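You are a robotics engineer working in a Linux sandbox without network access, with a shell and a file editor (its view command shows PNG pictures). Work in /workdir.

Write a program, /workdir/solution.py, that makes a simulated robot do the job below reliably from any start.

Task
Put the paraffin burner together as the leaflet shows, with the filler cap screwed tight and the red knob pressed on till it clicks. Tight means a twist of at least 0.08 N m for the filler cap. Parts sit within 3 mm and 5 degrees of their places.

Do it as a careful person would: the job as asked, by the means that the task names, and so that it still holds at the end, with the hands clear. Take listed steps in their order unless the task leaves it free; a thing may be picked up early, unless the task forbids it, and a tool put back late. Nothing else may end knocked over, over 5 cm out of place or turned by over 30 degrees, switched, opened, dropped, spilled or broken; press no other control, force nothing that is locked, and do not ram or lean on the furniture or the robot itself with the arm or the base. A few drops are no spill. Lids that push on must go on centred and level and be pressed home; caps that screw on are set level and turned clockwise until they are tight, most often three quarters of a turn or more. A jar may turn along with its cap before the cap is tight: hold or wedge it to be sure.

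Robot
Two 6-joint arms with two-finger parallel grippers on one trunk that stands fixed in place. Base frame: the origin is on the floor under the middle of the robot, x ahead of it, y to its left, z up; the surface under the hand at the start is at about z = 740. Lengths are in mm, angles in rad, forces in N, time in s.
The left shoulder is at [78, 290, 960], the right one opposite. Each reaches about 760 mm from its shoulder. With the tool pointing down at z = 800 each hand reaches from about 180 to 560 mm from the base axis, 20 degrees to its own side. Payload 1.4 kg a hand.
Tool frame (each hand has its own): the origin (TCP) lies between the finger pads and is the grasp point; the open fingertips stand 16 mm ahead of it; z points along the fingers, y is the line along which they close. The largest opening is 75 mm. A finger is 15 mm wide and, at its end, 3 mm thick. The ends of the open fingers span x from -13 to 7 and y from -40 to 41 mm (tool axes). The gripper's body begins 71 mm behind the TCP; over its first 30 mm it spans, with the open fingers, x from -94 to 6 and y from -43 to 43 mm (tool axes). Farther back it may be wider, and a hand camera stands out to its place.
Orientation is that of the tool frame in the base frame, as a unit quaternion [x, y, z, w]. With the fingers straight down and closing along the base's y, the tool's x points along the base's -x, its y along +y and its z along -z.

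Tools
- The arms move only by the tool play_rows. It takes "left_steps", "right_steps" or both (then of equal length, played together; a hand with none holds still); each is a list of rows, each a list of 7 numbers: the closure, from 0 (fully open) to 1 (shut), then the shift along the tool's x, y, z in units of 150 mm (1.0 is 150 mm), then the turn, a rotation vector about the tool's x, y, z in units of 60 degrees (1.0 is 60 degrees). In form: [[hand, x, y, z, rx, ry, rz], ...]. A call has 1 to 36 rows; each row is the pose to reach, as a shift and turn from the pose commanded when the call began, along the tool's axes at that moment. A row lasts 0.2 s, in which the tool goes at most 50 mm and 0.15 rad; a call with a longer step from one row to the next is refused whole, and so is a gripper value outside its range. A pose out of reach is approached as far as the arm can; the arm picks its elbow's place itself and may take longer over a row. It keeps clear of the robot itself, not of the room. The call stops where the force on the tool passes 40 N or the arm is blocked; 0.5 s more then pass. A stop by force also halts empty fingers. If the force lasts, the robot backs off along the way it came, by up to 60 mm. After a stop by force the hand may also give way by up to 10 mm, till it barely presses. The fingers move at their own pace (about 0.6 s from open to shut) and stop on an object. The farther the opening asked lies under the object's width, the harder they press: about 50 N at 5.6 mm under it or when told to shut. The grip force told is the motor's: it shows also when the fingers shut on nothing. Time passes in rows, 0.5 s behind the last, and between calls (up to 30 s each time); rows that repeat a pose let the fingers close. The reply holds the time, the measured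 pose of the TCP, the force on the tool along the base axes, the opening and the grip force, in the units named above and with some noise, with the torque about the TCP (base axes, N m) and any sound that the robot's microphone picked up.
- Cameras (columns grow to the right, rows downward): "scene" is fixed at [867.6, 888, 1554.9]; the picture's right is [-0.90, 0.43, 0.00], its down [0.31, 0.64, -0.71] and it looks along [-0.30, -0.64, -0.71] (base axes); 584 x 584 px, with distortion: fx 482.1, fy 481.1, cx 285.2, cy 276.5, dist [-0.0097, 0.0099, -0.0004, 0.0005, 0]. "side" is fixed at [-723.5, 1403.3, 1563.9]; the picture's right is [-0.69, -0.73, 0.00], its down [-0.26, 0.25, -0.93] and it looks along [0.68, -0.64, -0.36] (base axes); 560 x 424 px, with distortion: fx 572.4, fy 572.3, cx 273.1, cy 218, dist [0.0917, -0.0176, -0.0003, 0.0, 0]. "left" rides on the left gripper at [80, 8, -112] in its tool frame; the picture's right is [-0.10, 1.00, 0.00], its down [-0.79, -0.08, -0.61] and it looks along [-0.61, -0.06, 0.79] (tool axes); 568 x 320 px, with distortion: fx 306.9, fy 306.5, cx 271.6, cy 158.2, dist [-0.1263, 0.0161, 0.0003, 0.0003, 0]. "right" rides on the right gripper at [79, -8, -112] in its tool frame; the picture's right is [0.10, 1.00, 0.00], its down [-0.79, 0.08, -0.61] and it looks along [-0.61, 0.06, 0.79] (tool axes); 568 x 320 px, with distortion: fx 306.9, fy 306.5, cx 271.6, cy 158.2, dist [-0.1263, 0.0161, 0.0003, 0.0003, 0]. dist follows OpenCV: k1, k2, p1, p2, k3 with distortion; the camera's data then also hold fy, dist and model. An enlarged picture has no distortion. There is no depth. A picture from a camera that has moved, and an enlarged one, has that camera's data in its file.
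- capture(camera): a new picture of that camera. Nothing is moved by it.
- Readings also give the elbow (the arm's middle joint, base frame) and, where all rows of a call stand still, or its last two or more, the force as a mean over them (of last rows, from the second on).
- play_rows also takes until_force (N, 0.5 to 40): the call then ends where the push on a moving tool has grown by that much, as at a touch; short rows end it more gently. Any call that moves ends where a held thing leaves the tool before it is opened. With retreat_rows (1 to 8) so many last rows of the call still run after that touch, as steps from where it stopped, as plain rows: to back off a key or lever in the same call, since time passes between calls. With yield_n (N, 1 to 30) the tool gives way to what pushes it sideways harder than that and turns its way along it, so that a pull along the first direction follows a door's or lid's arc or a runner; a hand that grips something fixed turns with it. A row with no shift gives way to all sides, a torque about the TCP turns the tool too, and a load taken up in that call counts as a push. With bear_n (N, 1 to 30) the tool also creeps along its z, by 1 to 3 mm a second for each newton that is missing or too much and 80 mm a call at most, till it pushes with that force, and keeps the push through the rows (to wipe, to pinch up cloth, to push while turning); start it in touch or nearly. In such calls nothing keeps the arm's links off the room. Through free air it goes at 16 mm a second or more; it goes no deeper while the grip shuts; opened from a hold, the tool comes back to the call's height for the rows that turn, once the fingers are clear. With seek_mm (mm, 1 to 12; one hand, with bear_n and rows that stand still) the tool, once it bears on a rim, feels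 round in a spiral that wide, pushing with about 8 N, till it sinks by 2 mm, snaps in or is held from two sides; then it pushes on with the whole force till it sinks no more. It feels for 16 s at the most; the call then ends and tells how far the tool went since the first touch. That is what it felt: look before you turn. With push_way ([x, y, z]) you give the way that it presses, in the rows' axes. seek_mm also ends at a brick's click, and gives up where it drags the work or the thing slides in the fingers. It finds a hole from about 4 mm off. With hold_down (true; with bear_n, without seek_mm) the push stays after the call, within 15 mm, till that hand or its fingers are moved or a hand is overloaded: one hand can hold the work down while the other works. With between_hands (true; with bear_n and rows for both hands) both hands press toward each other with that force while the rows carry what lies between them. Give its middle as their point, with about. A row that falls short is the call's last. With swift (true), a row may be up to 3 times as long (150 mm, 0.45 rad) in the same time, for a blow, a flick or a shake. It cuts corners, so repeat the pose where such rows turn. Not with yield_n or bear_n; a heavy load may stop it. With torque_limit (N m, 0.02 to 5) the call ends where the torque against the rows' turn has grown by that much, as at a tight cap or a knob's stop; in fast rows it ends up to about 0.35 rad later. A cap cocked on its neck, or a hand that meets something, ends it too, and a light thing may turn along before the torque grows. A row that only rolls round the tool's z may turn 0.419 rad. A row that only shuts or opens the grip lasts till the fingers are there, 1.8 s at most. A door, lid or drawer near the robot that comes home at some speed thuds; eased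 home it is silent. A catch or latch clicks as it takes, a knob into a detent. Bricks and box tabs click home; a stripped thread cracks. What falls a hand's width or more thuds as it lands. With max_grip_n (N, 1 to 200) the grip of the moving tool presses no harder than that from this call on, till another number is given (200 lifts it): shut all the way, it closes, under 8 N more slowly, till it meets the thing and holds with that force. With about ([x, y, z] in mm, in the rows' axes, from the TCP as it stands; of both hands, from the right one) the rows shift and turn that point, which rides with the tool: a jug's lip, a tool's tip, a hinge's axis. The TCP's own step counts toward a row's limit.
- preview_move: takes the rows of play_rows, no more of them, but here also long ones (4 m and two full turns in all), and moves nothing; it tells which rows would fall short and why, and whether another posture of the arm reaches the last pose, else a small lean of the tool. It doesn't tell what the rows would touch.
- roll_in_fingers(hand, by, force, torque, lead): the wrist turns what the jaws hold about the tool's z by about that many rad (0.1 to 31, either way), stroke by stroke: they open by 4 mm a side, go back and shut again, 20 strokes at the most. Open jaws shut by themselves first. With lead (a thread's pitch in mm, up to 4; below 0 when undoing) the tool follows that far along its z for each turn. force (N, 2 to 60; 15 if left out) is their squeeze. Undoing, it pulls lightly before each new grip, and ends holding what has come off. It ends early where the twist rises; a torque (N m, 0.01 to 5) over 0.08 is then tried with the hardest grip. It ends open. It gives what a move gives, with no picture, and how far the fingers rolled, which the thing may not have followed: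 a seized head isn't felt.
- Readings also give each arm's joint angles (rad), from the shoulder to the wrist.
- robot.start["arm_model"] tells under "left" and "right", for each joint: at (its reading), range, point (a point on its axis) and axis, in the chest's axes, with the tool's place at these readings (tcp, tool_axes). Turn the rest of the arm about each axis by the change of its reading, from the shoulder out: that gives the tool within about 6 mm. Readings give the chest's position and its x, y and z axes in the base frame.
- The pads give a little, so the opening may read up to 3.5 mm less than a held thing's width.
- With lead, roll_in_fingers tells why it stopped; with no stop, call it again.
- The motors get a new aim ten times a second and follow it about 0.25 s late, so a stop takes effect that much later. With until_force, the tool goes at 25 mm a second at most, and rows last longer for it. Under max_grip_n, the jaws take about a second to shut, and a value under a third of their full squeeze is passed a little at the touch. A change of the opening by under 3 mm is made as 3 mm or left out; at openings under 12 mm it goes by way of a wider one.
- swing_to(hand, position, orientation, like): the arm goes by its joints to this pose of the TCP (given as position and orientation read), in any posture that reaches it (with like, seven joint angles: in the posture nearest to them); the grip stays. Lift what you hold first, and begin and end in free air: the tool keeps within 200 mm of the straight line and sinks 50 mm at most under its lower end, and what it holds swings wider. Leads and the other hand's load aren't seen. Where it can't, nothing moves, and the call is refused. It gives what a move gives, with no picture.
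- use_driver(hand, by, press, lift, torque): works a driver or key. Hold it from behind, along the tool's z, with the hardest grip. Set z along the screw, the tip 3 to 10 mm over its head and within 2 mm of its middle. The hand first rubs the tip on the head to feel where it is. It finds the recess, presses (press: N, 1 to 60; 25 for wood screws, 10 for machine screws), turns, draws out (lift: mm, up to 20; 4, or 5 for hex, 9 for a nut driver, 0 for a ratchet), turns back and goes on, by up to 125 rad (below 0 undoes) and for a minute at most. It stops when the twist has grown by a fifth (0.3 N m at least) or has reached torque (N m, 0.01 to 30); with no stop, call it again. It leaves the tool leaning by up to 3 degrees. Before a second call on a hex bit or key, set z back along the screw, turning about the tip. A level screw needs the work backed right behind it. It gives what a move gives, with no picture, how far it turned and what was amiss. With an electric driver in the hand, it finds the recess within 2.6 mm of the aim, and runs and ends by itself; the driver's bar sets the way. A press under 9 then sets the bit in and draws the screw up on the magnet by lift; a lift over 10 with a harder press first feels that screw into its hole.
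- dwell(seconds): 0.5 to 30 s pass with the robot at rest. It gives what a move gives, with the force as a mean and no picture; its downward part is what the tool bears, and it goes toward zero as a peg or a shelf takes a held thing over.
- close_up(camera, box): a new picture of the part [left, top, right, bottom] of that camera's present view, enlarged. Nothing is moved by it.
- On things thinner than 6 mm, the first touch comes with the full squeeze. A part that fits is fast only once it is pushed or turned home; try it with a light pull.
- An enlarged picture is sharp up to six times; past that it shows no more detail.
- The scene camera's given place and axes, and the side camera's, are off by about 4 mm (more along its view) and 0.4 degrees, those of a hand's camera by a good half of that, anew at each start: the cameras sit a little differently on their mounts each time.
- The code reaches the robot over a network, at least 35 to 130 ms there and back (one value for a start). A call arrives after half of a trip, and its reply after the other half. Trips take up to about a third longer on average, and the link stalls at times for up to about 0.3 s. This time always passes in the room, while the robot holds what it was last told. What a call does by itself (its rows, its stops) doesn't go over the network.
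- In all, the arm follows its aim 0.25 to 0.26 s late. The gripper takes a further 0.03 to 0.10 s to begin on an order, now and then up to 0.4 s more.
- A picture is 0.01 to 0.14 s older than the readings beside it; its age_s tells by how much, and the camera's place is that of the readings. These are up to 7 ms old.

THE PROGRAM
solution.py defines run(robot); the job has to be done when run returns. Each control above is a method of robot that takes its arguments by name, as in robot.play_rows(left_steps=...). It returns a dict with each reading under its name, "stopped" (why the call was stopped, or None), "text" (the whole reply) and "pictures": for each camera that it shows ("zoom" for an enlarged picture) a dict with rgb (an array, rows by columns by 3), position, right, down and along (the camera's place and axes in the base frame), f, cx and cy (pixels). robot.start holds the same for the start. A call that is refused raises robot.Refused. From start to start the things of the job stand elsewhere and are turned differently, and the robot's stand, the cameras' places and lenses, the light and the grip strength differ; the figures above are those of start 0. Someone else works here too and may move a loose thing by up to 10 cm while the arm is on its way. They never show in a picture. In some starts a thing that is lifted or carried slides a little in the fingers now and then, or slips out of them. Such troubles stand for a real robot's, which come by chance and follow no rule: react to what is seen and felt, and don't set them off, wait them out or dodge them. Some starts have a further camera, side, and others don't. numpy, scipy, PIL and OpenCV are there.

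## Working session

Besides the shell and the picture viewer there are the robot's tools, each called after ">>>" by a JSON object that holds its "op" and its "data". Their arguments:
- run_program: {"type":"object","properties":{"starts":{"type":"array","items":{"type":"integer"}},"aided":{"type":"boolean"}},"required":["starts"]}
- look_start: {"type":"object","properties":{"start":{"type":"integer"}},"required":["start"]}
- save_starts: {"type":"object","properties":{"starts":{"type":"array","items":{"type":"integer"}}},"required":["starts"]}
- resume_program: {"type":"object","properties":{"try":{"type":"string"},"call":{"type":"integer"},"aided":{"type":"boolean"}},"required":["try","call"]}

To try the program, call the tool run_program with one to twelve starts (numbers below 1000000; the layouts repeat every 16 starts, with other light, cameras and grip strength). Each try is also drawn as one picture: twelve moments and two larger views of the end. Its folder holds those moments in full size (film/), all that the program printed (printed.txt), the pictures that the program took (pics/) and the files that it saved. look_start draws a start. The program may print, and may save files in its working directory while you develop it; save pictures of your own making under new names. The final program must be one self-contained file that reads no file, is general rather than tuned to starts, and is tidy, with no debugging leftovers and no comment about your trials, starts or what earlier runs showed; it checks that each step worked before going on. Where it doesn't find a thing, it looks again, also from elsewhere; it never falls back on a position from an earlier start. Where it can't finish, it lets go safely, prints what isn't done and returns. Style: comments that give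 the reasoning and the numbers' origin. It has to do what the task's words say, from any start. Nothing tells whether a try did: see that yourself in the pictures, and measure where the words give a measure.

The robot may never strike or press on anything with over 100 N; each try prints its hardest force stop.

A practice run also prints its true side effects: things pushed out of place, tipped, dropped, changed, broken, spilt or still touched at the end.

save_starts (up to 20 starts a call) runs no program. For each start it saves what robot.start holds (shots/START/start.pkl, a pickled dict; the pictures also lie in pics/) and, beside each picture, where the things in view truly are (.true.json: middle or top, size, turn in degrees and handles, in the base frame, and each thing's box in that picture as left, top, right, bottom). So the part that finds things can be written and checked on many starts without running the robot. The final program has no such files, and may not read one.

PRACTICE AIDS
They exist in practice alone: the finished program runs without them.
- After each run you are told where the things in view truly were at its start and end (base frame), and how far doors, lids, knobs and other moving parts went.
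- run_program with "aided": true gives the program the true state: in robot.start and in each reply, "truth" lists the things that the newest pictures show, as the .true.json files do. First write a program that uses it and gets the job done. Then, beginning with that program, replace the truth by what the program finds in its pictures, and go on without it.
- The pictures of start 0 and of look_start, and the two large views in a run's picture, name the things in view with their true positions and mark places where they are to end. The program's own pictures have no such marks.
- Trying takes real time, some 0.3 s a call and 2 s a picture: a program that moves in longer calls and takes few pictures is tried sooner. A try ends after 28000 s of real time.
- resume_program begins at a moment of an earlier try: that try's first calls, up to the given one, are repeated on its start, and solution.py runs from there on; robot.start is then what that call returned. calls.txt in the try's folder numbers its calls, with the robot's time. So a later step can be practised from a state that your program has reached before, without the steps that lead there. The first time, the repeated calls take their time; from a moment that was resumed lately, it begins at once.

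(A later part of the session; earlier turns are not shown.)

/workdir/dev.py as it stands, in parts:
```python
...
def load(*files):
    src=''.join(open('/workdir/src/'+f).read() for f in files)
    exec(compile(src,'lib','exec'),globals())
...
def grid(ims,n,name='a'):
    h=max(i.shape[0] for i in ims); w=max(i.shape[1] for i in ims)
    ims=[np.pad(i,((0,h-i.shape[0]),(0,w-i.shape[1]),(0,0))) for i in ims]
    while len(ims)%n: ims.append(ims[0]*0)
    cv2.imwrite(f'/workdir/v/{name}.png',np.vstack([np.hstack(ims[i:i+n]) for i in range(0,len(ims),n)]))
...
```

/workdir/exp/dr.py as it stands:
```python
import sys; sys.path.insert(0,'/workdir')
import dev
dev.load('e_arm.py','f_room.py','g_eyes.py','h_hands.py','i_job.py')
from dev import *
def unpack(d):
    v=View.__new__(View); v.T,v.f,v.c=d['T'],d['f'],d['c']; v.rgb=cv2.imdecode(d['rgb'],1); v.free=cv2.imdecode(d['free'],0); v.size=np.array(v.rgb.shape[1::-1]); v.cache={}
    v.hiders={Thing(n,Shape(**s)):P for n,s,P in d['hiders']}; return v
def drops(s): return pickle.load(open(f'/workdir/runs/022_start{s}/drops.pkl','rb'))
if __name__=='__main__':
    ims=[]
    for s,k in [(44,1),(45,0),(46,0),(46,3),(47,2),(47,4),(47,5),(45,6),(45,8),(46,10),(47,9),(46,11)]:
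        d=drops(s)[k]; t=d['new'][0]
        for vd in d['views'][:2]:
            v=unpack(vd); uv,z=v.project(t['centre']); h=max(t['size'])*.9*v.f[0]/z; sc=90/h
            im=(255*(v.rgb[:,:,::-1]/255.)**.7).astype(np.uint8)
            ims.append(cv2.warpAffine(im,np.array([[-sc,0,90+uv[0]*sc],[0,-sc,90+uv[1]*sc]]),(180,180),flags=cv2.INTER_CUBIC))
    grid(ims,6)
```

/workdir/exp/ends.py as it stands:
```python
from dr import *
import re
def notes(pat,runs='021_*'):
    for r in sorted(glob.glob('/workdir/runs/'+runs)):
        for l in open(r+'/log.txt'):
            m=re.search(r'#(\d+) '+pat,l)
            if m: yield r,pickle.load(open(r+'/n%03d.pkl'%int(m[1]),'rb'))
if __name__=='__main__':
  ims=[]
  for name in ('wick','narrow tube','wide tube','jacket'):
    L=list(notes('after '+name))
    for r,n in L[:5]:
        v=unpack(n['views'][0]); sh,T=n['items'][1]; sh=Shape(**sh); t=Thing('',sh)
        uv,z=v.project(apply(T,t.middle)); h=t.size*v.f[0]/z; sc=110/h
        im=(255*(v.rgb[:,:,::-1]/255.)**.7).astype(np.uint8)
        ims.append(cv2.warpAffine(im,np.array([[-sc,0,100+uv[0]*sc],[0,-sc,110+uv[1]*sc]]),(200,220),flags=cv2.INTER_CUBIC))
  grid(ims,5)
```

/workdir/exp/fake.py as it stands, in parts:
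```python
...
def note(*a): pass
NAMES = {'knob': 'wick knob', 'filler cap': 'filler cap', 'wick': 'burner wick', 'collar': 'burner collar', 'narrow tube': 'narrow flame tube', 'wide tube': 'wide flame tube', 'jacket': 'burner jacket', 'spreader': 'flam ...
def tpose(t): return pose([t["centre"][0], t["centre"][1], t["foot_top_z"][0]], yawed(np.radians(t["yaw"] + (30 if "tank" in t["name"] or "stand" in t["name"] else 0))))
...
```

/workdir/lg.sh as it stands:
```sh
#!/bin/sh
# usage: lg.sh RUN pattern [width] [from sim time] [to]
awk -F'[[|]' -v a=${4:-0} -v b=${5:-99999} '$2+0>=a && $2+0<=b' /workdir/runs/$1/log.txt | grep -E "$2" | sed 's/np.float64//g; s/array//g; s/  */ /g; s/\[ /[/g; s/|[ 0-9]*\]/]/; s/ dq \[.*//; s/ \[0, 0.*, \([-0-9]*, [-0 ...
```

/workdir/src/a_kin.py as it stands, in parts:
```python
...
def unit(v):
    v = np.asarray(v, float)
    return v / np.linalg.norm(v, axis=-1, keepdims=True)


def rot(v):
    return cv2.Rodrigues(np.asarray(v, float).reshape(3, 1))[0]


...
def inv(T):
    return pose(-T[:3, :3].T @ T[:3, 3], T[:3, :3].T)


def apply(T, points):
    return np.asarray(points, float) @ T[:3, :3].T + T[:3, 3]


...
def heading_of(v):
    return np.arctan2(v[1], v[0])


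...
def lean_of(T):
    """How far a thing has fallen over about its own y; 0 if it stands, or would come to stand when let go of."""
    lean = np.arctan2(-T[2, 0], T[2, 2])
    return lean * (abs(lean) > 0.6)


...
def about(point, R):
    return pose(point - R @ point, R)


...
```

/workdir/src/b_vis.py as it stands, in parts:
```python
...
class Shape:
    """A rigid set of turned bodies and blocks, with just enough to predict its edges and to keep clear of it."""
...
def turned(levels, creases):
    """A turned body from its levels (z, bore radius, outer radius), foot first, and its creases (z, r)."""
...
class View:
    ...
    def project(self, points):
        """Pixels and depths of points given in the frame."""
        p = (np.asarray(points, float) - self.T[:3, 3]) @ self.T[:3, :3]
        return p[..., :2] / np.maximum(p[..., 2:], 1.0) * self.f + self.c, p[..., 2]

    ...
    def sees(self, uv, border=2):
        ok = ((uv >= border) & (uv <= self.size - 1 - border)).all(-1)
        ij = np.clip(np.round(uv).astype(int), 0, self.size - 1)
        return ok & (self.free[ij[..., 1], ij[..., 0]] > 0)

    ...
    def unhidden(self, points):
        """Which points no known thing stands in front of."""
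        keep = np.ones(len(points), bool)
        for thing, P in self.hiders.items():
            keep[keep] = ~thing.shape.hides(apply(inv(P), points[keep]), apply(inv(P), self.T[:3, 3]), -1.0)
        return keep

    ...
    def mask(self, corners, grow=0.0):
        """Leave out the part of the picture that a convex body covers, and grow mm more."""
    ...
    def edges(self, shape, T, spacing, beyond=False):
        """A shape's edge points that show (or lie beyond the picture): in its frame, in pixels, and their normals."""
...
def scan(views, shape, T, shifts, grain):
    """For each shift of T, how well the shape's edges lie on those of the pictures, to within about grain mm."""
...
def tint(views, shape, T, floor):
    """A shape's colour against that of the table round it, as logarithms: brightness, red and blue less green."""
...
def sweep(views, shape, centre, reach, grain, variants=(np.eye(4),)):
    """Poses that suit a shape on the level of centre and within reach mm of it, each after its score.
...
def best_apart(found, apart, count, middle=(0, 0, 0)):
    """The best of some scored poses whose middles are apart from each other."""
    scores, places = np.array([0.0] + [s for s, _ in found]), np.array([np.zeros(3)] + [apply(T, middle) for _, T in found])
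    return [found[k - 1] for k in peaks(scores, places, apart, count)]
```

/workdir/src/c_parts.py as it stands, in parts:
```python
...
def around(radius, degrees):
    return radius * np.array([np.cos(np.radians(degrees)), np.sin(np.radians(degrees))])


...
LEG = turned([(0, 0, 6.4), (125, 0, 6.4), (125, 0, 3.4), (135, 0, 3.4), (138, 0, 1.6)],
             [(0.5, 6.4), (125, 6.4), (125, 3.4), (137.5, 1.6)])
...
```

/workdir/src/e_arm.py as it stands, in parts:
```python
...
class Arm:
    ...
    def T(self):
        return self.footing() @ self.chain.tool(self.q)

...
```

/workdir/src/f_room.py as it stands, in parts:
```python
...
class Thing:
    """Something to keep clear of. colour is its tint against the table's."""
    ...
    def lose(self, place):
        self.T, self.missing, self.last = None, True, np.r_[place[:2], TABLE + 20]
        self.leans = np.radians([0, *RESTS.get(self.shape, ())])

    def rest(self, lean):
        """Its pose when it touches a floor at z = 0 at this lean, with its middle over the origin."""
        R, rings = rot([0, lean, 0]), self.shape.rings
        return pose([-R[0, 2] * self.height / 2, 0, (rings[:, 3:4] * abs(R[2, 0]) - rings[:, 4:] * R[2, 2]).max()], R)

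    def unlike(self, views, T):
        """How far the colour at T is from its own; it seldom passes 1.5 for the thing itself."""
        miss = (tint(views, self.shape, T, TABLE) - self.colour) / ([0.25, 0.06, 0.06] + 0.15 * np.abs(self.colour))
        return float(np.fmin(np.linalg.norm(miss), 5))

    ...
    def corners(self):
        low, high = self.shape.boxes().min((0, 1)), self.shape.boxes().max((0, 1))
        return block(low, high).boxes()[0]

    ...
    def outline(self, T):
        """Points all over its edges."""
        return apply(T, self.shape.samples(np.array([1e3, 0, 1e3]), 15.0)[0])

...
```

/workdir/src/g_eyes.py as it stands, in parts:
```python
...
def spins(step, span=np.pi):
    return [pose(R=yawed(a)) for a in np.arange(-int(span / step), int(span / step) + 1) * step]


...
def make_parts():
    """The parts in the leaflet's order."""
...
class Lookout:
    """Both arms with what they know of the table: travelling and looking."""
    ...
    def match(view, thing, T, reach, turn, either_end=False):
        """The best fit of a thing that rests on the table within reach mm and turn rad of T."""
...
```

```bash
cd /workdir && for r in 60 61 62 63; do echo == $r; ./lg.sh 023_start$r "guess leg [0-9-]|lies leg|ends leg" 100 | sed 's/^\[[0-9]*\] //'; done; echo; for r in 60 61 62 63; do ./lg.sh 023_start$r "ends" 100 | grep -v leg | awk 'NR%1==0{sub(/^\[[0-9]*\] /,""); sub(/ends /,""); sub(/\[[^]]*\] /,""); printf "%s; ", $0}'; echo; done; ./lg.sh 023_start60 "plan (wick|spreader)" 130
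```

```text
== 60
guess leg 0.27 [595.18 0.42] 90.0
#96 lies leg 0.31 0.0 0.99 [0.31 0.11 0.18 0.2 0.1 0.18]
guess leg 0.2 [583.18 -110.58] 90.0
#97 lies leg 0.34 0.0 4.18 [0.34 0.04 0.12 0.04 0.08 0.11]
#98 ends leg [0.48 0.11 0.24] [0.28]
guess leg 0.11 [634.18 -32.58] 90.0
#99 lies leg 0.42 89.56 5.0 [0.04 0.42 0.19 0.17 0.19 0.15]
#100 ends leg [0.35] [0.35 0.16]
#101 ends leg [0.16] [0.35 0.16]
guess leg 0.11 [187.18 -272.58] 90.0
#102 lies leg 0.85 90.04 5.0 [0. 0.13 0.85 0.02 0.84 0.11]
#103 ends leg [0.84] [0.84 0.84]
#104 ends leg [0.84] [0.84 0.84]
== 61
guess leg 0.17 [453.84 70.87] 90.0
#110 lies leg 0.15 91.35 0.3 [0.13 0.04 0.09 0.12 0.09 0.15]
guess leg 0.16 [483.84 40.87] 90.0
#111 lies leg 0.17 89.91 1.42 [0.16 0.08 0.15 0.17 0.07 0.14]
guess leg 0.15 [321.84 151.87] 90.0
#112 lies leg 0.2 -0.0 0.19 [0.2 0.05 0.12 0.06 0.08 0.12]
guess leg 0.14 [534.84 22.87] 90.0
#113 lies leg 0.22 90.31 1.59 [0.07 0.11 0.12 0.15 0.04 0.22]
guess leg 0.21 [665. -165.] 90.0
#114 lies leg 0.32 90.13 1.87 [0.14 0.32 0.21 0.3 0.2 0.3 ]
#115 ends leg [0.32 0.06 0.07] [0.15 0.15]
#116 ends leg [0.32 0.05 0.07] [0.15 0.15]
guess leg 0.2 [485. 36.] 90.0
#117 lies leg 0.2 89.66 0.21 [0.15 0.09 0.13 0.2 0.04 0.14]
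guess leg 0.19 [317. 168.] 90.0
#118 lies leg 0.13 89.89 0.47 [0.1 0.11 0.12 0.05 0.13 0.11]
guess leg 0.19 [173. -75.] 90.0
#119 lies leg 0.42 90.07 5.0 [0.25 0. 0.42 0.28 0.34 0.12]
#120 ends leg [0.43 0.3 0.38] [0.37 0.39]
#121 ends leg [0.45 0.32 0.4 ] [0.37 0.39]
guess leg 0.25 [506.81 32.86] 90.0
#126 lies leg 0.19 90.35 1.72 [0.11 0.08 0.12 0.19 0.06 0.17]
guess leg 0.21 [764.81 -201.14] 90.0
#127 lies leg 0.45 89.89 0.78 [0.07 0.12 0.1 0.45 0.08 0.42]
#128 ends leg [0.45 0.12 0.45] [0.34 0.31]
#129 ends leg [0.41 0.13 0.39] [0.34 0.31]
== 62
guess leg 0.3 [476.5 167.23] 90.0
#109 lies leg 0.16 90.23 0.38 [0.13 0.1 0.16 0.14 0.04 0.11]
guess leg 0.21 [674.5 -120.77] 90.0
#110 lies leg 0.64 0.0 5.0 [0.64 0.08 0.42 0.12 0.17 0.41]
#111 ends leg [0.64 0.11 0.11] [0.29]
guess leg 0.16 [524.5 152.23] 90.0
#112 lies leg 0.14 89.62 1.21 [0.11 0.14 0.11 0.14 0.12 0.13]
guess leg 0.14 [170.5 -237.77] 90.0
#113 lies leg 0.38 89.99 5.0 [0.26 0.12 0.34 0.04 0.38 0.12]
#114 ends leg [0.38 0.28 0.33] [0.33 0.3 ]
#115 ends leg [0.33 0.29 0.27] [0.33 0.3 ]
guess leg 0.19 [665.61 -117.11] 90.0
#120 lies leg 0.62 -0.0 4.32 [0.62 0.1 0.34 0.15 0.26 0.32]
#121 ends leg [0.67 0.1 0.07] [0.28]
guess leg 0.13 [692.61 -222.11] 90.0
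#122 lies leg 0.75 90.12 2.46 [0.07 0.11 0.75 0.07 0.28 0.31]
#123 ends leg [0.76 0.8 0.21] [0.59 0.52]
#124 ends leg [0.65 0.72 0.2 ] [0.59 0.52]
== 63
guess leg 0.16 [377.17 -47.29] 90.0
#92 lies leg 0.22 -0.0 0.83 [0.22 0.09 0.11 0.1 0.08 0.1 ]
guess leg 0.15 [476.17 -227.29] 90.0
#93 lies leg 0.72 0.0 5.0 [0.72 0.26 0.38 0.01 0.61 0.12]
#94 ends leg [0.74 0.62 0.55] [0.64]
guess leg 0.15 [686.17 -80.29] 90.0
#95 lies leg 0.6 0.0 4.1 [0.6 0.06 0.13 0.12 0.1 0.13]
#96 ends leg [0.6 0.06 0.29] [0.32]
guess leg 0.13 [548.17 -473.29] 90.0
#97 lies leg 0.48 90.07 2.22 [0. 0.43 0. 0.48 0.03 0.44]
#98 ends leg [0.48 0.45 0.42] [0.45 0.41]
#99 ends leg [0.45 0.4 0.38] [0.45 0.41]
guess leg 0.22 [521.99 66.5 ] 90.0
#104 lies leg 0.17 90.42 1.46 [0.09 0.12 0.14 0.17 0.04 0.15]
guess leg 0.17 [689.99 -86.5 ] 90.0
#105 lies leg 0.35 0.0 0.41 [0.35 0.06 0.13 0.14 0.11 0.15]
#106 ends leg [0.34 0.24 0.24] [0.27]
guess leg 0.16 [467.99 -245.5 ] 90.0
#107 lies leg 0.44 90.64 2.34 [0.28 0.25 0.44 0. 0.41 0.09]
#108 ends leg [0.44 0.3 0.54] [0.43 0.4 ]
#109 ends leg [0.45 0.32 0.43] [0.43 0.4 ]
guess leg 0.15 [377.99 -17.5 ] 90.0
#110 lies leg 0.29 -0.0 0.66 [0.29 0.09 0.09 0.1 0.12 0.1 ]
guess leg 0.22 [476. -219.] 90.0
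#111 lies leg 0.8 0.0 0.79 [0.8 0.29 0.4 0.01 0.39 0.11]
#112 ends leg [0.83 0.55 0.51] [0.63]
guess leg 0.22 [524. 78.] 90.0
#113 lies leg 0.16 89.83 1.21 [0.11 0.15 0.13 0.16 0.04 0.14]
guess leg 0.21 [383. 858.] 90.0
#114 lies leg 0.06 -0.0 4.32 [0.06 0.03 0.04 0.05 0.05 0.04]
guess leg 0.2 [395. -27.] 90.0
#115 lies leg 0.3 -0.0 0.6 [0.3 0.05 0.15 0.1 0.1 0.12]
guess leg 0.22 [521. 78.] 90.0
#116 lies leg 0.19 90.14 0.93 [0.12 0.12 0.14 0.19 0.06 0.16]
guess leg 0.22 [656. 894.] 90.0
#117 lies leg 0.44 89.34 1.83 [0.31 0.4 0.05 0.44 0.1 0.38]
#118 ends leg [0.45 0.44 0.44] [0.44 0.4 ]
#119 ends leg [0.4 0.4 0.4] [0.44 0.4 ]

#29 knob [0.62 0.49]; #30 knob [0.62 0.49]; #42 filler cap [0.59 0.47]; #43 filler cap [0.59 0.47]; #50 wick [0.28 0.17]; #51 wick [0.28 0.17]; #53 wick [0.52 0.72]; #54 wick [0.52 0.72]; #61 collar [0.63 0.27]; #62 collar [0.63 0.27]; #67 narrow tube [0.66]; #74 wide tube [0.57]; #81 jacket [0.66]; #88 spreader [0.69 0.38]; #89 spreader [0.69 0.38]; 
#28 knob [0.71 0.5 ]; #29 knob [0.71 0.5 ]; #40 filler cap [0.65 0.53]; #41 filler cap [0.65 0.53]; #52 filler cap [0.69 0.45]; #53 filler cap [0.69 0.45]; #65 wick [0.7 0.44]; #66 wick [0.7 0.44]; #73 collar [0.63 0.29]; #74 collar [0.63 0.29]; #80 narrow tube [0.72 0.72]; #81 narrow tube [0.72 0.72]; #93 wide tube [0.63]; #98 jacket [0.68]; #104 spreader [0.78 0.66]; #105 spreader [0.78 0.66]; 
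#29 knob [0.65 0.56]; #30 knob [0.65 0.56]; #35 filler cap [0.66 0.55]; #36 filler cap [0.66 0.55]; #42 filler cap [0.66 0.55]; #43 filler cap [0.66 0.55]; #60 wick [0.47 0.66]; #61 wick [0.47 0.66]; #66 collar [0.62 0.32]; #67 collar [0.62 0.32]; #74 narrow tube [0.72 0.7 ]; #75 narrow tube [0.72 0.7 ]; #89 wide tube [0.67]; #94 jacket [0.6]; #99 spreader [0.7 0.37]; #100 spreader [0.7 0.37]; 
#27 knob [0.65 0.54]; #28 knob [0.65 0.54]; #34 filler cap [0.65 0.52]; #35 filler cap [0.65 0.52]; #41 wick [0.48 0.66]; #42 wick [0.48 0.66]; #49 collar [0.58 0.26]; #50 collar [0.58 0.26]; #58 narrow tube [0.77 0.74]; #59 narrow tube [0.77 0.74]; #68 wide tube [0.5 0.5]; #69 wide tube [0.5 0.5]; #80 jacket [0.62]; #86 spreader [0.71 0.56]; #87 spreader [0.71 0.56]; 
[649] plan wick 8.07 right 52.0 direct takes 1.8 mounts 1.42 direct 8.07
[815] plan wick inf left -25.0 direct takes inf mounts inf direct inf
[1346] plan spreader 5.52 left 28.0 direct takes 3.63 mounts 0.91 direct 5.52
[1499] plan spreader inf left -25.0 direct takes inf mounts inf direct inf
```

```bash
cd /workdir && cat sheet.py; python3 sheet.py 3 0.42 023_62:110,122 023_60:96 023_63:41 023_61:127,114 023_63:95
```

```text
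import cv2,numpy as np,sys
# usage: sheet.py ncols scale RUN:n,n,n RUN:n ...   (every view of a note is one tile)
n=int(sys.argv[1]); s=float(sys.argv[2]); ims=[]
for a in sys.argv[3:]:
    r,ks=a.split(':'); r=r.replace('_','_start')
    for k in ks.split(','):
        im=cv2.imread(f'/workdir/runs/{r}/n{int(k):03d}.jpg')
        ims+=[cv2.resize(t,None,fx=s,fy=s,interpolation=cv2.INTER_AREA) for t in np.split(im,im.shape[1]//852,1)]
while len(ims)%n: ims.append(ims[0]*0)
cv2.imwrite('/workdir/v/a.png',np.vstack([np.hstack(ims[i:i+n]) for i in range(0,len(ims),n)]))
```

View /workdir/v/a.png

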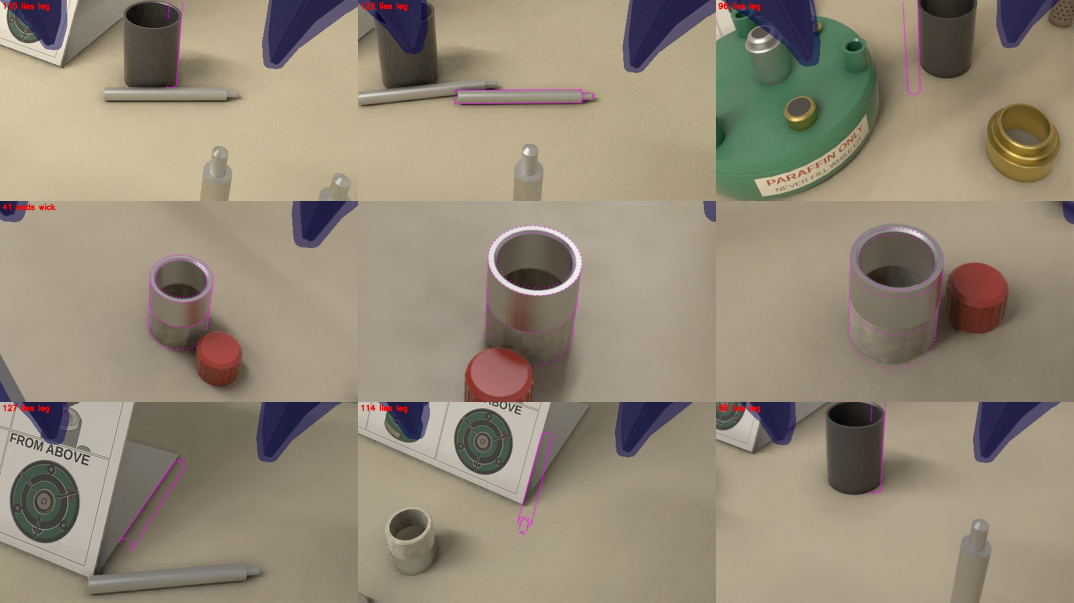

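```bash
cd /workdir/exp && cat > ends3.py <<'E'
from ends import *
def mottle(view,T,blur):
    eye=apply(inv(T),view.T[:3,3]); out=[]
    px=view.f[0]/np.linalg.norm(eye); im=cv2.GaussianBlur(np.log(view.rgb.mean(2)+10),(0,0),blur*px)
    for z0 in (0,22):
        p=np.array([[[*around(19,np.degrees(heading_of(eye))+a),z0+z] for z in range(4,19,2)] for a in range(-50,51,5)])
        uv=view.project(apply(T,p))[0]; ok=view.sees(uv).all(1)&view.unhidden(apply(T,p[:,0]))&view.unhidden(apply(T,p[:,-1]))
        if not ok.any(): return np.nan
        g=cv2.remap(im,uv[ok].astype(np.float32),None,cv2.INTER_LINEAR)
        out.append(np.median(np.abs(g[:,4:]+g[:,:-4]-2*g[:,2:-2])))
    return np.log(out[1]/out[0])
N=[(unpack(n['views'][0]),n['items'][0][1]) for r,n in notes('see wick','02[01]_*') if n['rest'][0]>.32 and n['rest'][-1]>=20]
for b in (.4,.7,1.0): print(b,np.nanpercentile([mottle(v,T,b) for v,T in N],[0,10,25,50,90]))
W2=turned([(0,16.8,19),(1.5,15.4,19),(44,15.4,19)],[(0,16.8),(1.5,15.4),(0,19),(22,19),(43.8,19),(43.8,15.4)])
for r,k in (('63',41),('60',54),('61',65),('62',61)):
    n=pickle.load(open(f'/workdir/runs/023_start{r}/n{k:03d}.pkl','rb')); T=n['items'][0][1]; row=[]
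    for vd in n['views']:
        v=unpack(vd); f=Lookout.match(v,Thing('',W2),T,5,.06); g=Lookout.match(v,Thing('',W2),T@about(np.array([0,0,22.]),rot([0,np.pi,0])),5,.06)
        row.append('%.2f/%.2f m %.2f %.2f'%(f.support,g.support,mottle(v,f.T,.4),mottle(v,f.T,.7)))
    print(r,int(np.degrees(lean_of(T))),row)
E
python3 ends3.py; cat > legsweep.py <<'E'
from ends import *
leg=make_parts()[8]; leg.lose(np.zeros(3))
for s,k in [(45,8),(45,9),(45,10),(46,9),(46,10),(47,8),(47,9),(47,10)]:
    d=drops(s)[k]; true=[np.array(t['centre']) for t in d['truth'] if t['name']=='burner leg' and t['centre'][2]<815]; row=[]
    for masked,grain in ((0,3),(1,3),(1,2)):
        V=[unpack(v) for v in d['views']]; t0=time.time()
        for v in V:
            for th,P in v.hiders.items():
                if masked: v.mask(np.vstack([th.outline(P),apply(P,th.corners[::2]*(th.name=='leaflet'))]),5)
        ways=[W@leg.rest(np.pi/2) for W in spins(2*grain/69,1.6)]
        f=best_apart(sweep(V,LEG,np.r_[d['at'][:2],740],260,grain,ways),40,8,leg.middle)
        hit=[min(np.linalg.norm(apply(T,leg.middle)-c) for c in true)<30 for _,T in f]
        row.append(' '.join('%s%.2f'%('*'*h,sc) for (sc,T),h in list(zip(f,hit))[:4]))
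        if masked and grain==2 and any(hit): row.append(str(tint(V,LEG,f[hit.index(True)][1],740))+' %.0fs'%(time.time()-t0))
    print(s,k,' | '.join(row),flush=True)
E
OMP_NUM_THREADS=1 timeout 550 python3 legsweep.py
```

```text
0.4 [-0.72  0.25  0.5   0.74  1.25]
0.7 [-1.09  0.07  0.34  0.68  1.15]
1.0 [-1.08 -0.06  0.2   0.46  0.89]
63 -179 ['0.63/0.54 m 1.76 1.80', '0.62/0.61 m 1.68 1.33', '0.64/0.54 m 1.43 1.44']
60 -89 ['0.63/0.43 m 1.25 1.27', '0.64/0.41 m 1.67 1.79', '0.57/0.35 m 0.24 0.22']
61 0 ['0.63/0.44 m 0.78 0.66', '0.58/0.43 m 1.96 1.88', '0.53/0.42 m 1.84 1.91']
62 0 ['0.63/0.45 m 0.51 0.26', '0.59/0.42 m 2.21 2.15', '0.49/0.36 m 1.73 1.91']Traceback (most recent call last):
  File "/workdir/exp/legsweep.py", line 13, in <module>
    row.append(' '.join('%s%.2f'%('*'*h,sc) for (sc,T),h in list(zip(f,hit))[:4]))
               ~~~~~~~~^^^^^^^^^^^^^^^^^^^^^^^^^^^^^^^^^^^^^^^^^^^^^^^^^^^^^^^^^^
  File "/workdir/exp/legsweep.py", line 13, in <genexpr>
    row.append(' '.join('%s%.2f'%('*'*h,sc) for (sc,T),h in list(zip(f,hit))[:4]))
                                  ~~~^~
TypeError: can't multiply sequence by non-int of type 'numpy.bool'
```

```bash
cd /workdir/exp && sed -i "s/'\*'\*h,sc/'*'*int(h),sc/" legsweep.py && (OMP_NUM_THREADS=1 timeout 550 python3 legsweep.py > /tmp/ls &) ; cat > under.py <<'E'
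from ends import *
ims=[]
for r,k in (('63',41),('60',54),('61',40),('62',35),('60',29),('61',28),('61',52),('60',88),('61',80),('63',68)):
    n=pickle.load(open(f'/workdir/runs/023_start{r}/n{k:03d}.pkl','rb')); sh,T=n['items'][0]; th=Thing('',Shape(**sh))
    vs=[unpack(v) for v in n['views']]; v=min(vs,key=lambda v:unit(apply(inv(T),v.T[:3,3]))[2]); T=Lookout.match(v,th,T,5,.06).T
    uv,z=v.project(apply(T,th.middle*.5)); h=th.corners[-1,0]*1.5*v.f[0]/z; sc=105/h
    im=(255*(v.rgb[:,:,::-1]/255.)**.6).astype(np.uint8); M=np.array([[-sc,0,105+uv[0]*sc],[0,-sc,105+uv[1]*sc]])
    im=cv2.warpAffine(im,M,(210,210),flags=cv2.INTER_CUBIC)
    for p in v.edges(th.shape,T,4.0)[1]: cv2.circle(im,tuple(((M@[*p,1])*4).astype(int)),3,(0,255,0),-1,cv2.LINE_AA,2)
    ims.append(im)
grid(ims,5)
E
OMP_NUM_THREADS=1 python3 under.py; sleep 120; cat /tmp/ls
```

```text
45 8 0.23 0.21 0.20 0.20 | 0.22 *0.20 0.19 0.19 | 0.41 0.30 0.26 0.22 | [ 0.02 -0.05  0.09] 27s
45 9 0.39 0.28 0.25 0.24 | 0.29 *0.21 *0.20 0.18 | *0.24 0.24 *0.23 0.21 | [-0.38 -0.01  0.01] 27s
```

View /workdir/v/a.png

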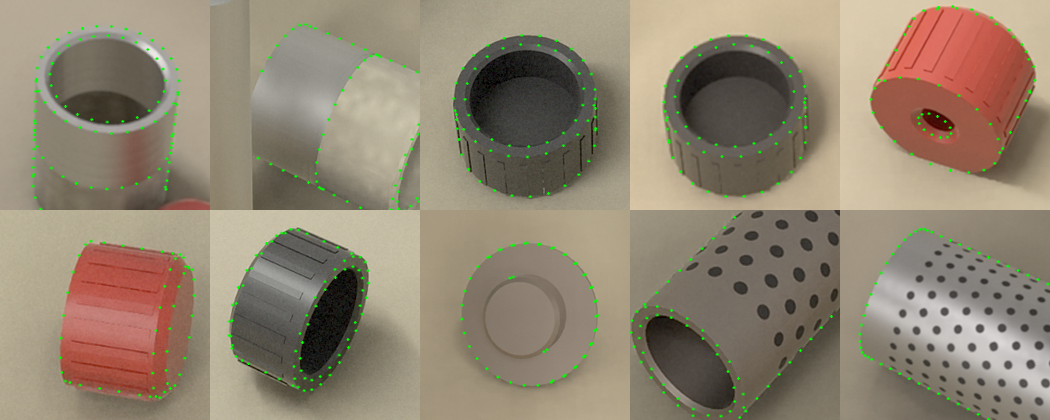

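```bash
cd /workdir/exp && cat /tmp/ls; cat > cham.py <<'E'
from ends import *
def tb(b,r,h,c,extra=()): return turned([(0,b+c,r),(c,b,r),(h,b,r)],[(0,b+c),(c,b),(0,r),(h-.3,r),(h,b),*extra])
def bt(b,r,h,ch,c): return turned([(0,b+c,r),(c,b,r),(12,b,r),(12,0,r),(h-ch,0,r),(h,0,r-ch)],[(0,b+c),(c,b),(0,r),(h-ch,r),(h,r-ch)])
def test(r,k,shapes):
    n=pickle.load(open(f'/workdir/runs/023_start{r}/n{k:03d}.pkl','rb')); T=n['items'][0][1]; V=[unpack(v) for v in n['views']]; row=[]
    for tag,sh in shapes:
        th=Thing('',sh); s=[[Lookout.match(v,th,P,5,.04).support for v in V] for P in (T,T@about(th.middle,rot([0,np.pi,0])))]
        row.append('%s %.2f/%.2f'%(tag,*np.mean(s,1)))
    print(r,n['tag'],' | '.join(row),flush=True)
C=(0.01,.8,1.1,1.4,1.7)
for r,k in (('61',80),('62',74),('63',58)): test(r,k,[(c,tb(12.5,14.7,66,c)) for c in C])
test('63',68,[(c,tb(23.4,25.4,80.4,c)) for c in C])
test('63',41,[(c,tb(15.4,19,44,c,[(22,19)])) for c in C+(2.1,)])
for r,k in (('61',40),('62',35)): test(r,k,[((b,c),bt(b,15.8,18.2,1.5,c)) for b in (12.2,12.6) for c in (1,1.5)])
test('60',29,[((b,c),bt(b,12.9,19,2,c)) for b in (3.1,3.5) for c in (1.3,2)])
ims=[]
for r,k in (('61',80),('62',74),('63',58),('63',68)):
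    n=pickle.load(open(f'/workdir/runs/023_start{r}/n{k:03d}.pkl','rb')); sh,T=n['items'][0]; th=Thing('',Shape(**sh))
    vs=sorted([unpack(v) for v in n['views']],key=lambda v:unit(apply(inv(T),v.T[:3,3])-th.middle)[2])
    for v,z0 in ((vs[0],0),(vs[-1],th.height)):
        P=Lookout.match(v,th,T,5,.06).T; uv,z=v.project(apply(P,[0,0,z0])); h=th.corners[-1,0]*1.2*v.f[0]/z; sc=110/h
        im=(255*(v.rgb[:,:,::-1]/255.)**.6).astype(np.uint8); ims.append(cv2.warpAffine(im,np.array([[-sc,0,110+uv[0]*sc],[0,-sc,110+uv[1]*sc]]),(220,220),flags=cv2.INTER_CUBIC))
grid(ims,4)
E
OMP_NUM_THREADS=1 python3 cham.py; cat /tmp/ls | tail -n +3
```

```text
45 8 0.23 0.21 0.20 0.20 | 0.22 *0.20 0.19 0.19 | 0.41 0.30 0.26 0.22 | [ 0.02 -0.05  0.09] 27s
45 9 0.39 0.28 0.25 0.24 | 0.29 *0.21 *0.20 0.18 | *0.24 0.24 *0.23 0.21 | [-0.38 -0.01  0.01] 27s
45 10 0.28 0.26 *0.26 0.22 | *0.27 0.24 *0.21 0.21 | *0.33 0.25 *0.22 0.19 | [-0.13 -0.06  0.04] 28s
61 ends narrow tube 0.01 0.72/0.73 | 0.8 0.62/0.61 | 1.1 0.61/0.61 | 1.4 0.63/0.62 | 1.7 0.64/0.63
62 ends narrow tube 0.01 0.76/0.73 | 0.8 0.68/0.72 | 1.1 0.67/0.72 | 1.4 0.67/0.73 | 1.7 0.68/0.70
63 ends narrow tube 0.01 0.74/0.74 | 0.8 0.56/0.74 | 1.1 0.57/0.74 | 1.4 0.58/0.73 | 1.7 0.61/0.72
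63 ends wide tube 0.01 0.50/0.52 | 0.8 0.50/0.44 | 1.1 0.49/0.49 | 1.4 0.49/0.51 | 1.7 0.51/0.50
63 ends wick 0.01 0.49/0.55 | 0.8 0.57/0.55 | 1.1 0.69/0.55 | 1.4 0.65/0.55 | 1.7 0.53/0.55 | 2.1 0.48/0.55
61 ends filler cap (12.2, 1) 0.56/0.55 | (12.2, 1.5) 0.48/0.55 | (12.6, 1) 0.60/0.55 | (12.6, 1.5) 0.53/0.55
62 ends filler cap (12.2, 1) 0.58/0.55 | (12.2, 1.5) 0.51/0.55 | (12.6, 1) 0.61/0.55 | (12.6, 1.5) 0.49/0.55
60 ends knob (3.1, 1.3) 0.67/0.48 | (3.1, 2) 0.63/0.52 | (3.5, 1.3) 0.65/0.48 | (3.5, 2) 0.60/0.52
45 10 0.28 0.26 *0.26 0.22 | *0.27 0.24 *0.21 0.21 | *0.33 0.25 *0.22 0.19 | [-0.13 -0.06  0.04] 28s
```

View /workdir/v/a.png

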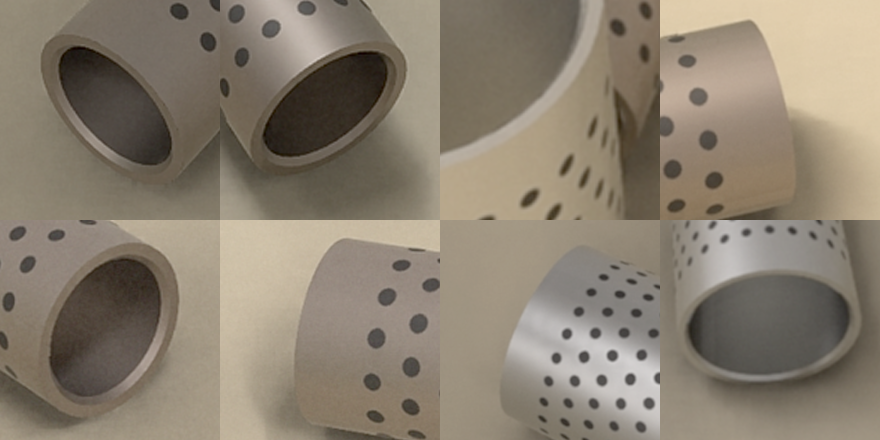

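```bash
cd /workdir/exp && pkill -f legsweep; cat > legsweep.py <<'E'
from ends import *
leg=make_parts()[8]; leg.lose(np.zeros(3))
for s,k in [(45,8),(45,9),(45,10),(46,9),(46,10),(47,8),(47,9),(47,10)][int(sys.argv[1])::2]:
    d=drops(s)[k]; true=[np.array(t['centre']) for t in d['truth'] if t['name']=='burner leg' and t['centre'][2]<815]; row=[]
    V=[unpack(v) for v in d['views']]; t0=time.time()
    for v in V:
        for th,P in v.hiders.items(): v.mask(th.outline(P),5)
    ways=[W@leg.rest(np.pi/2) for W in spins(6/69,1.6)]
    F=best_apart(sweep(V,LEG,np.r_[d['at'][:2],740],260,3,ways),24,100,leg.middle)
    aside=np.array([(0,13,0),(0,16,0),(0,20,0),(0,0,90)]); aside=np.vstack([aside,-aside])
    S=[(sc,scan(V,LEG,T,np.vstack([[0,0,0],aside])@T[:3,:3].T,3),leg.unlike(V,T),T) for sc,T in F]
    for fn in (lambda a,b,u:a-.06*u, lambda a,b,u:b[0]-b[1:].max(), lambda a,b,u:b[0]-.7*b[1:].max()-.02*u):
        f=best_apart([(1+fn(a,b,u),T) for a,b,u,T in S],60,8,leg.middle)
        hit=[min(np.linalg.norm(apply(T,leg.middle)-c) for c in true)<30 for _,T in f]
        row.append(' '.join('%s%.2f'%('*'*int(h),sc-1) for (sc,T),h in list(zip(f,hit))[:5]))
    print(s,k,len(true),' | '.join(row),[tint(V,LEG,T,740) for (sc,T),h in zip(f,hit) if h][:1],flush=True)
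E
export OMP_NUM_THREADS=1; (timeout 550 python3 legsweep.py 0 > /tmp/l0 2>&1 & timeout 550 python3 legsweep.py 1 > /tmp/l1 2>&1; wait); cat /tmp/l0 /tmp/l1
```

```text
45 8 1 0.17 0.16 0.15 0.15 0.12 | 0.16 0.11 0.09 0.09 0.07 | 0.10 0.07 0.07 0.06 0.06 [array([-0.22, -0.05, -0.11])]
45 10 3 0.25 *0.18 0.16 0.14 0.12 | 0.17 0.08 0.06 0.06 0.06 | *0.10 0.09 0.09 *0.08 0.07 [array([-0.18, -0.04,  0.05])]
46 10 3 0.22 *0.18 0.17 0.17 0.16 | 0.10 *0.07 0.06 0.05 0.05 | 0.12 *0.10 0.09 0.07 0.05 [array([-0.11, -0.03,  0.03])]
47 9 2 *0.23 0.20 0.16 *0.15 0.15 | 0.10 0.10 *0.10 0.07 0.07 | 0.10 0.10 *0.09 0.08 *0.07 [array([-0.26, -0.  ,  0.03])]
45 9 2 *0.18 0.14 *0.13 0.12 0.08 | 0.26 0.18 0.16 0.07 0.07 | 0.17 0.10 0.07 *0.07 0.06 [array([-0.13, -0.03,  0.04])]
46 9 2 0.27 0.20 0.19 *0.16 0.16 | 0.10 0.09 0.09 0.09 0.09 | 0.14 0.11 0.09 0.07 0.07 []
47 8 1 0.17 *0.13 0.13 0.11 0.11 | 0.14 *0.11 0.10 0.08 0.07 | *0.09 0.07 0.07 0.06 0.05 [array([-0.01, -0.08,  0.16])]
47 10 3 *0.20 *0.19 0.15 0.11 0.11 | *0.09 0.07 0.07 0.05 *0.05 | *0.09 *0.09 0.08 0.08 0.07 [array([-0.22, -0.02,  0.01])]
```

```bash
cd /workdir && ls && wc src/*.py && cat mk.sh && cat rep.py && cat lg.sh
```

```text
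at.py
dev.py
exp
ins.py
layouts.pkl
lg.sh
mk.sh
pics
rep.py
runs
sheet.py
shots
show.py
solution.py
src
src_bak1
src_bak2
src_bak3
src_v1
src_v2
src_v3
start0
tw.py
v
   148    653   4620 src/a_kin.py
   365   2756  19752 src/b_vis.py
    69    723   4681 src/c_parts.py
    72    582   4090 src/d_cal.py
   246   1805  13445 src/e_arm.py
   262   1714  12962 src/f_room.py
   297   2465  19663 src/g_eyes.py
   278   2294  16871 src/h_hands.py
   299   2060  17046 src/i_job.py
  2036  15052 113130 total
#!/bin/sh
# usage: mk.sh extra files...   (library first)
cd /workdir
cat src/*.py "$@" > solution.py
python3 -m py_compile solution.py && rm -rf __pycache__
def rep(f,*pairs):
    p='/workdir/'+f; s=open(p).read()
    for a,b in zip(pairs[::2],pairs[1::2]):
        assert s.count(a)==1,(f,s.count(a),a)
        s=s.replace(a,b)
    open(p,'w').write(s)
def between(f,a,b,new):
    p='/workdir/'+f; s=open(p).read(); i=s.index(a); j=s.index(b,i) if b else len(s)
    open(p,'w').write(s[:i]+new+s[j:])
#!/bin/sh
# usage: lg.sh RUN pattern [width] [from sim time] [to]
awk -F'[[|]' -v a=${4:-0} -v b=${5:-99999} '$2+0>=a && $2+0<=b' /workdir/runs/$1/log.txt | grep -E "$2" | sed 's/np.float64//g; s/array//g; s/  */ /g; s/\[ /[/g; s/|[ 0-9]*\]/]/; s/ dq \[.*//; s/ \[0, 0.*, \([-0-9]*, [-0-9]*\)\]/ [\1]/' | cut -c1-${3:-170}
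```

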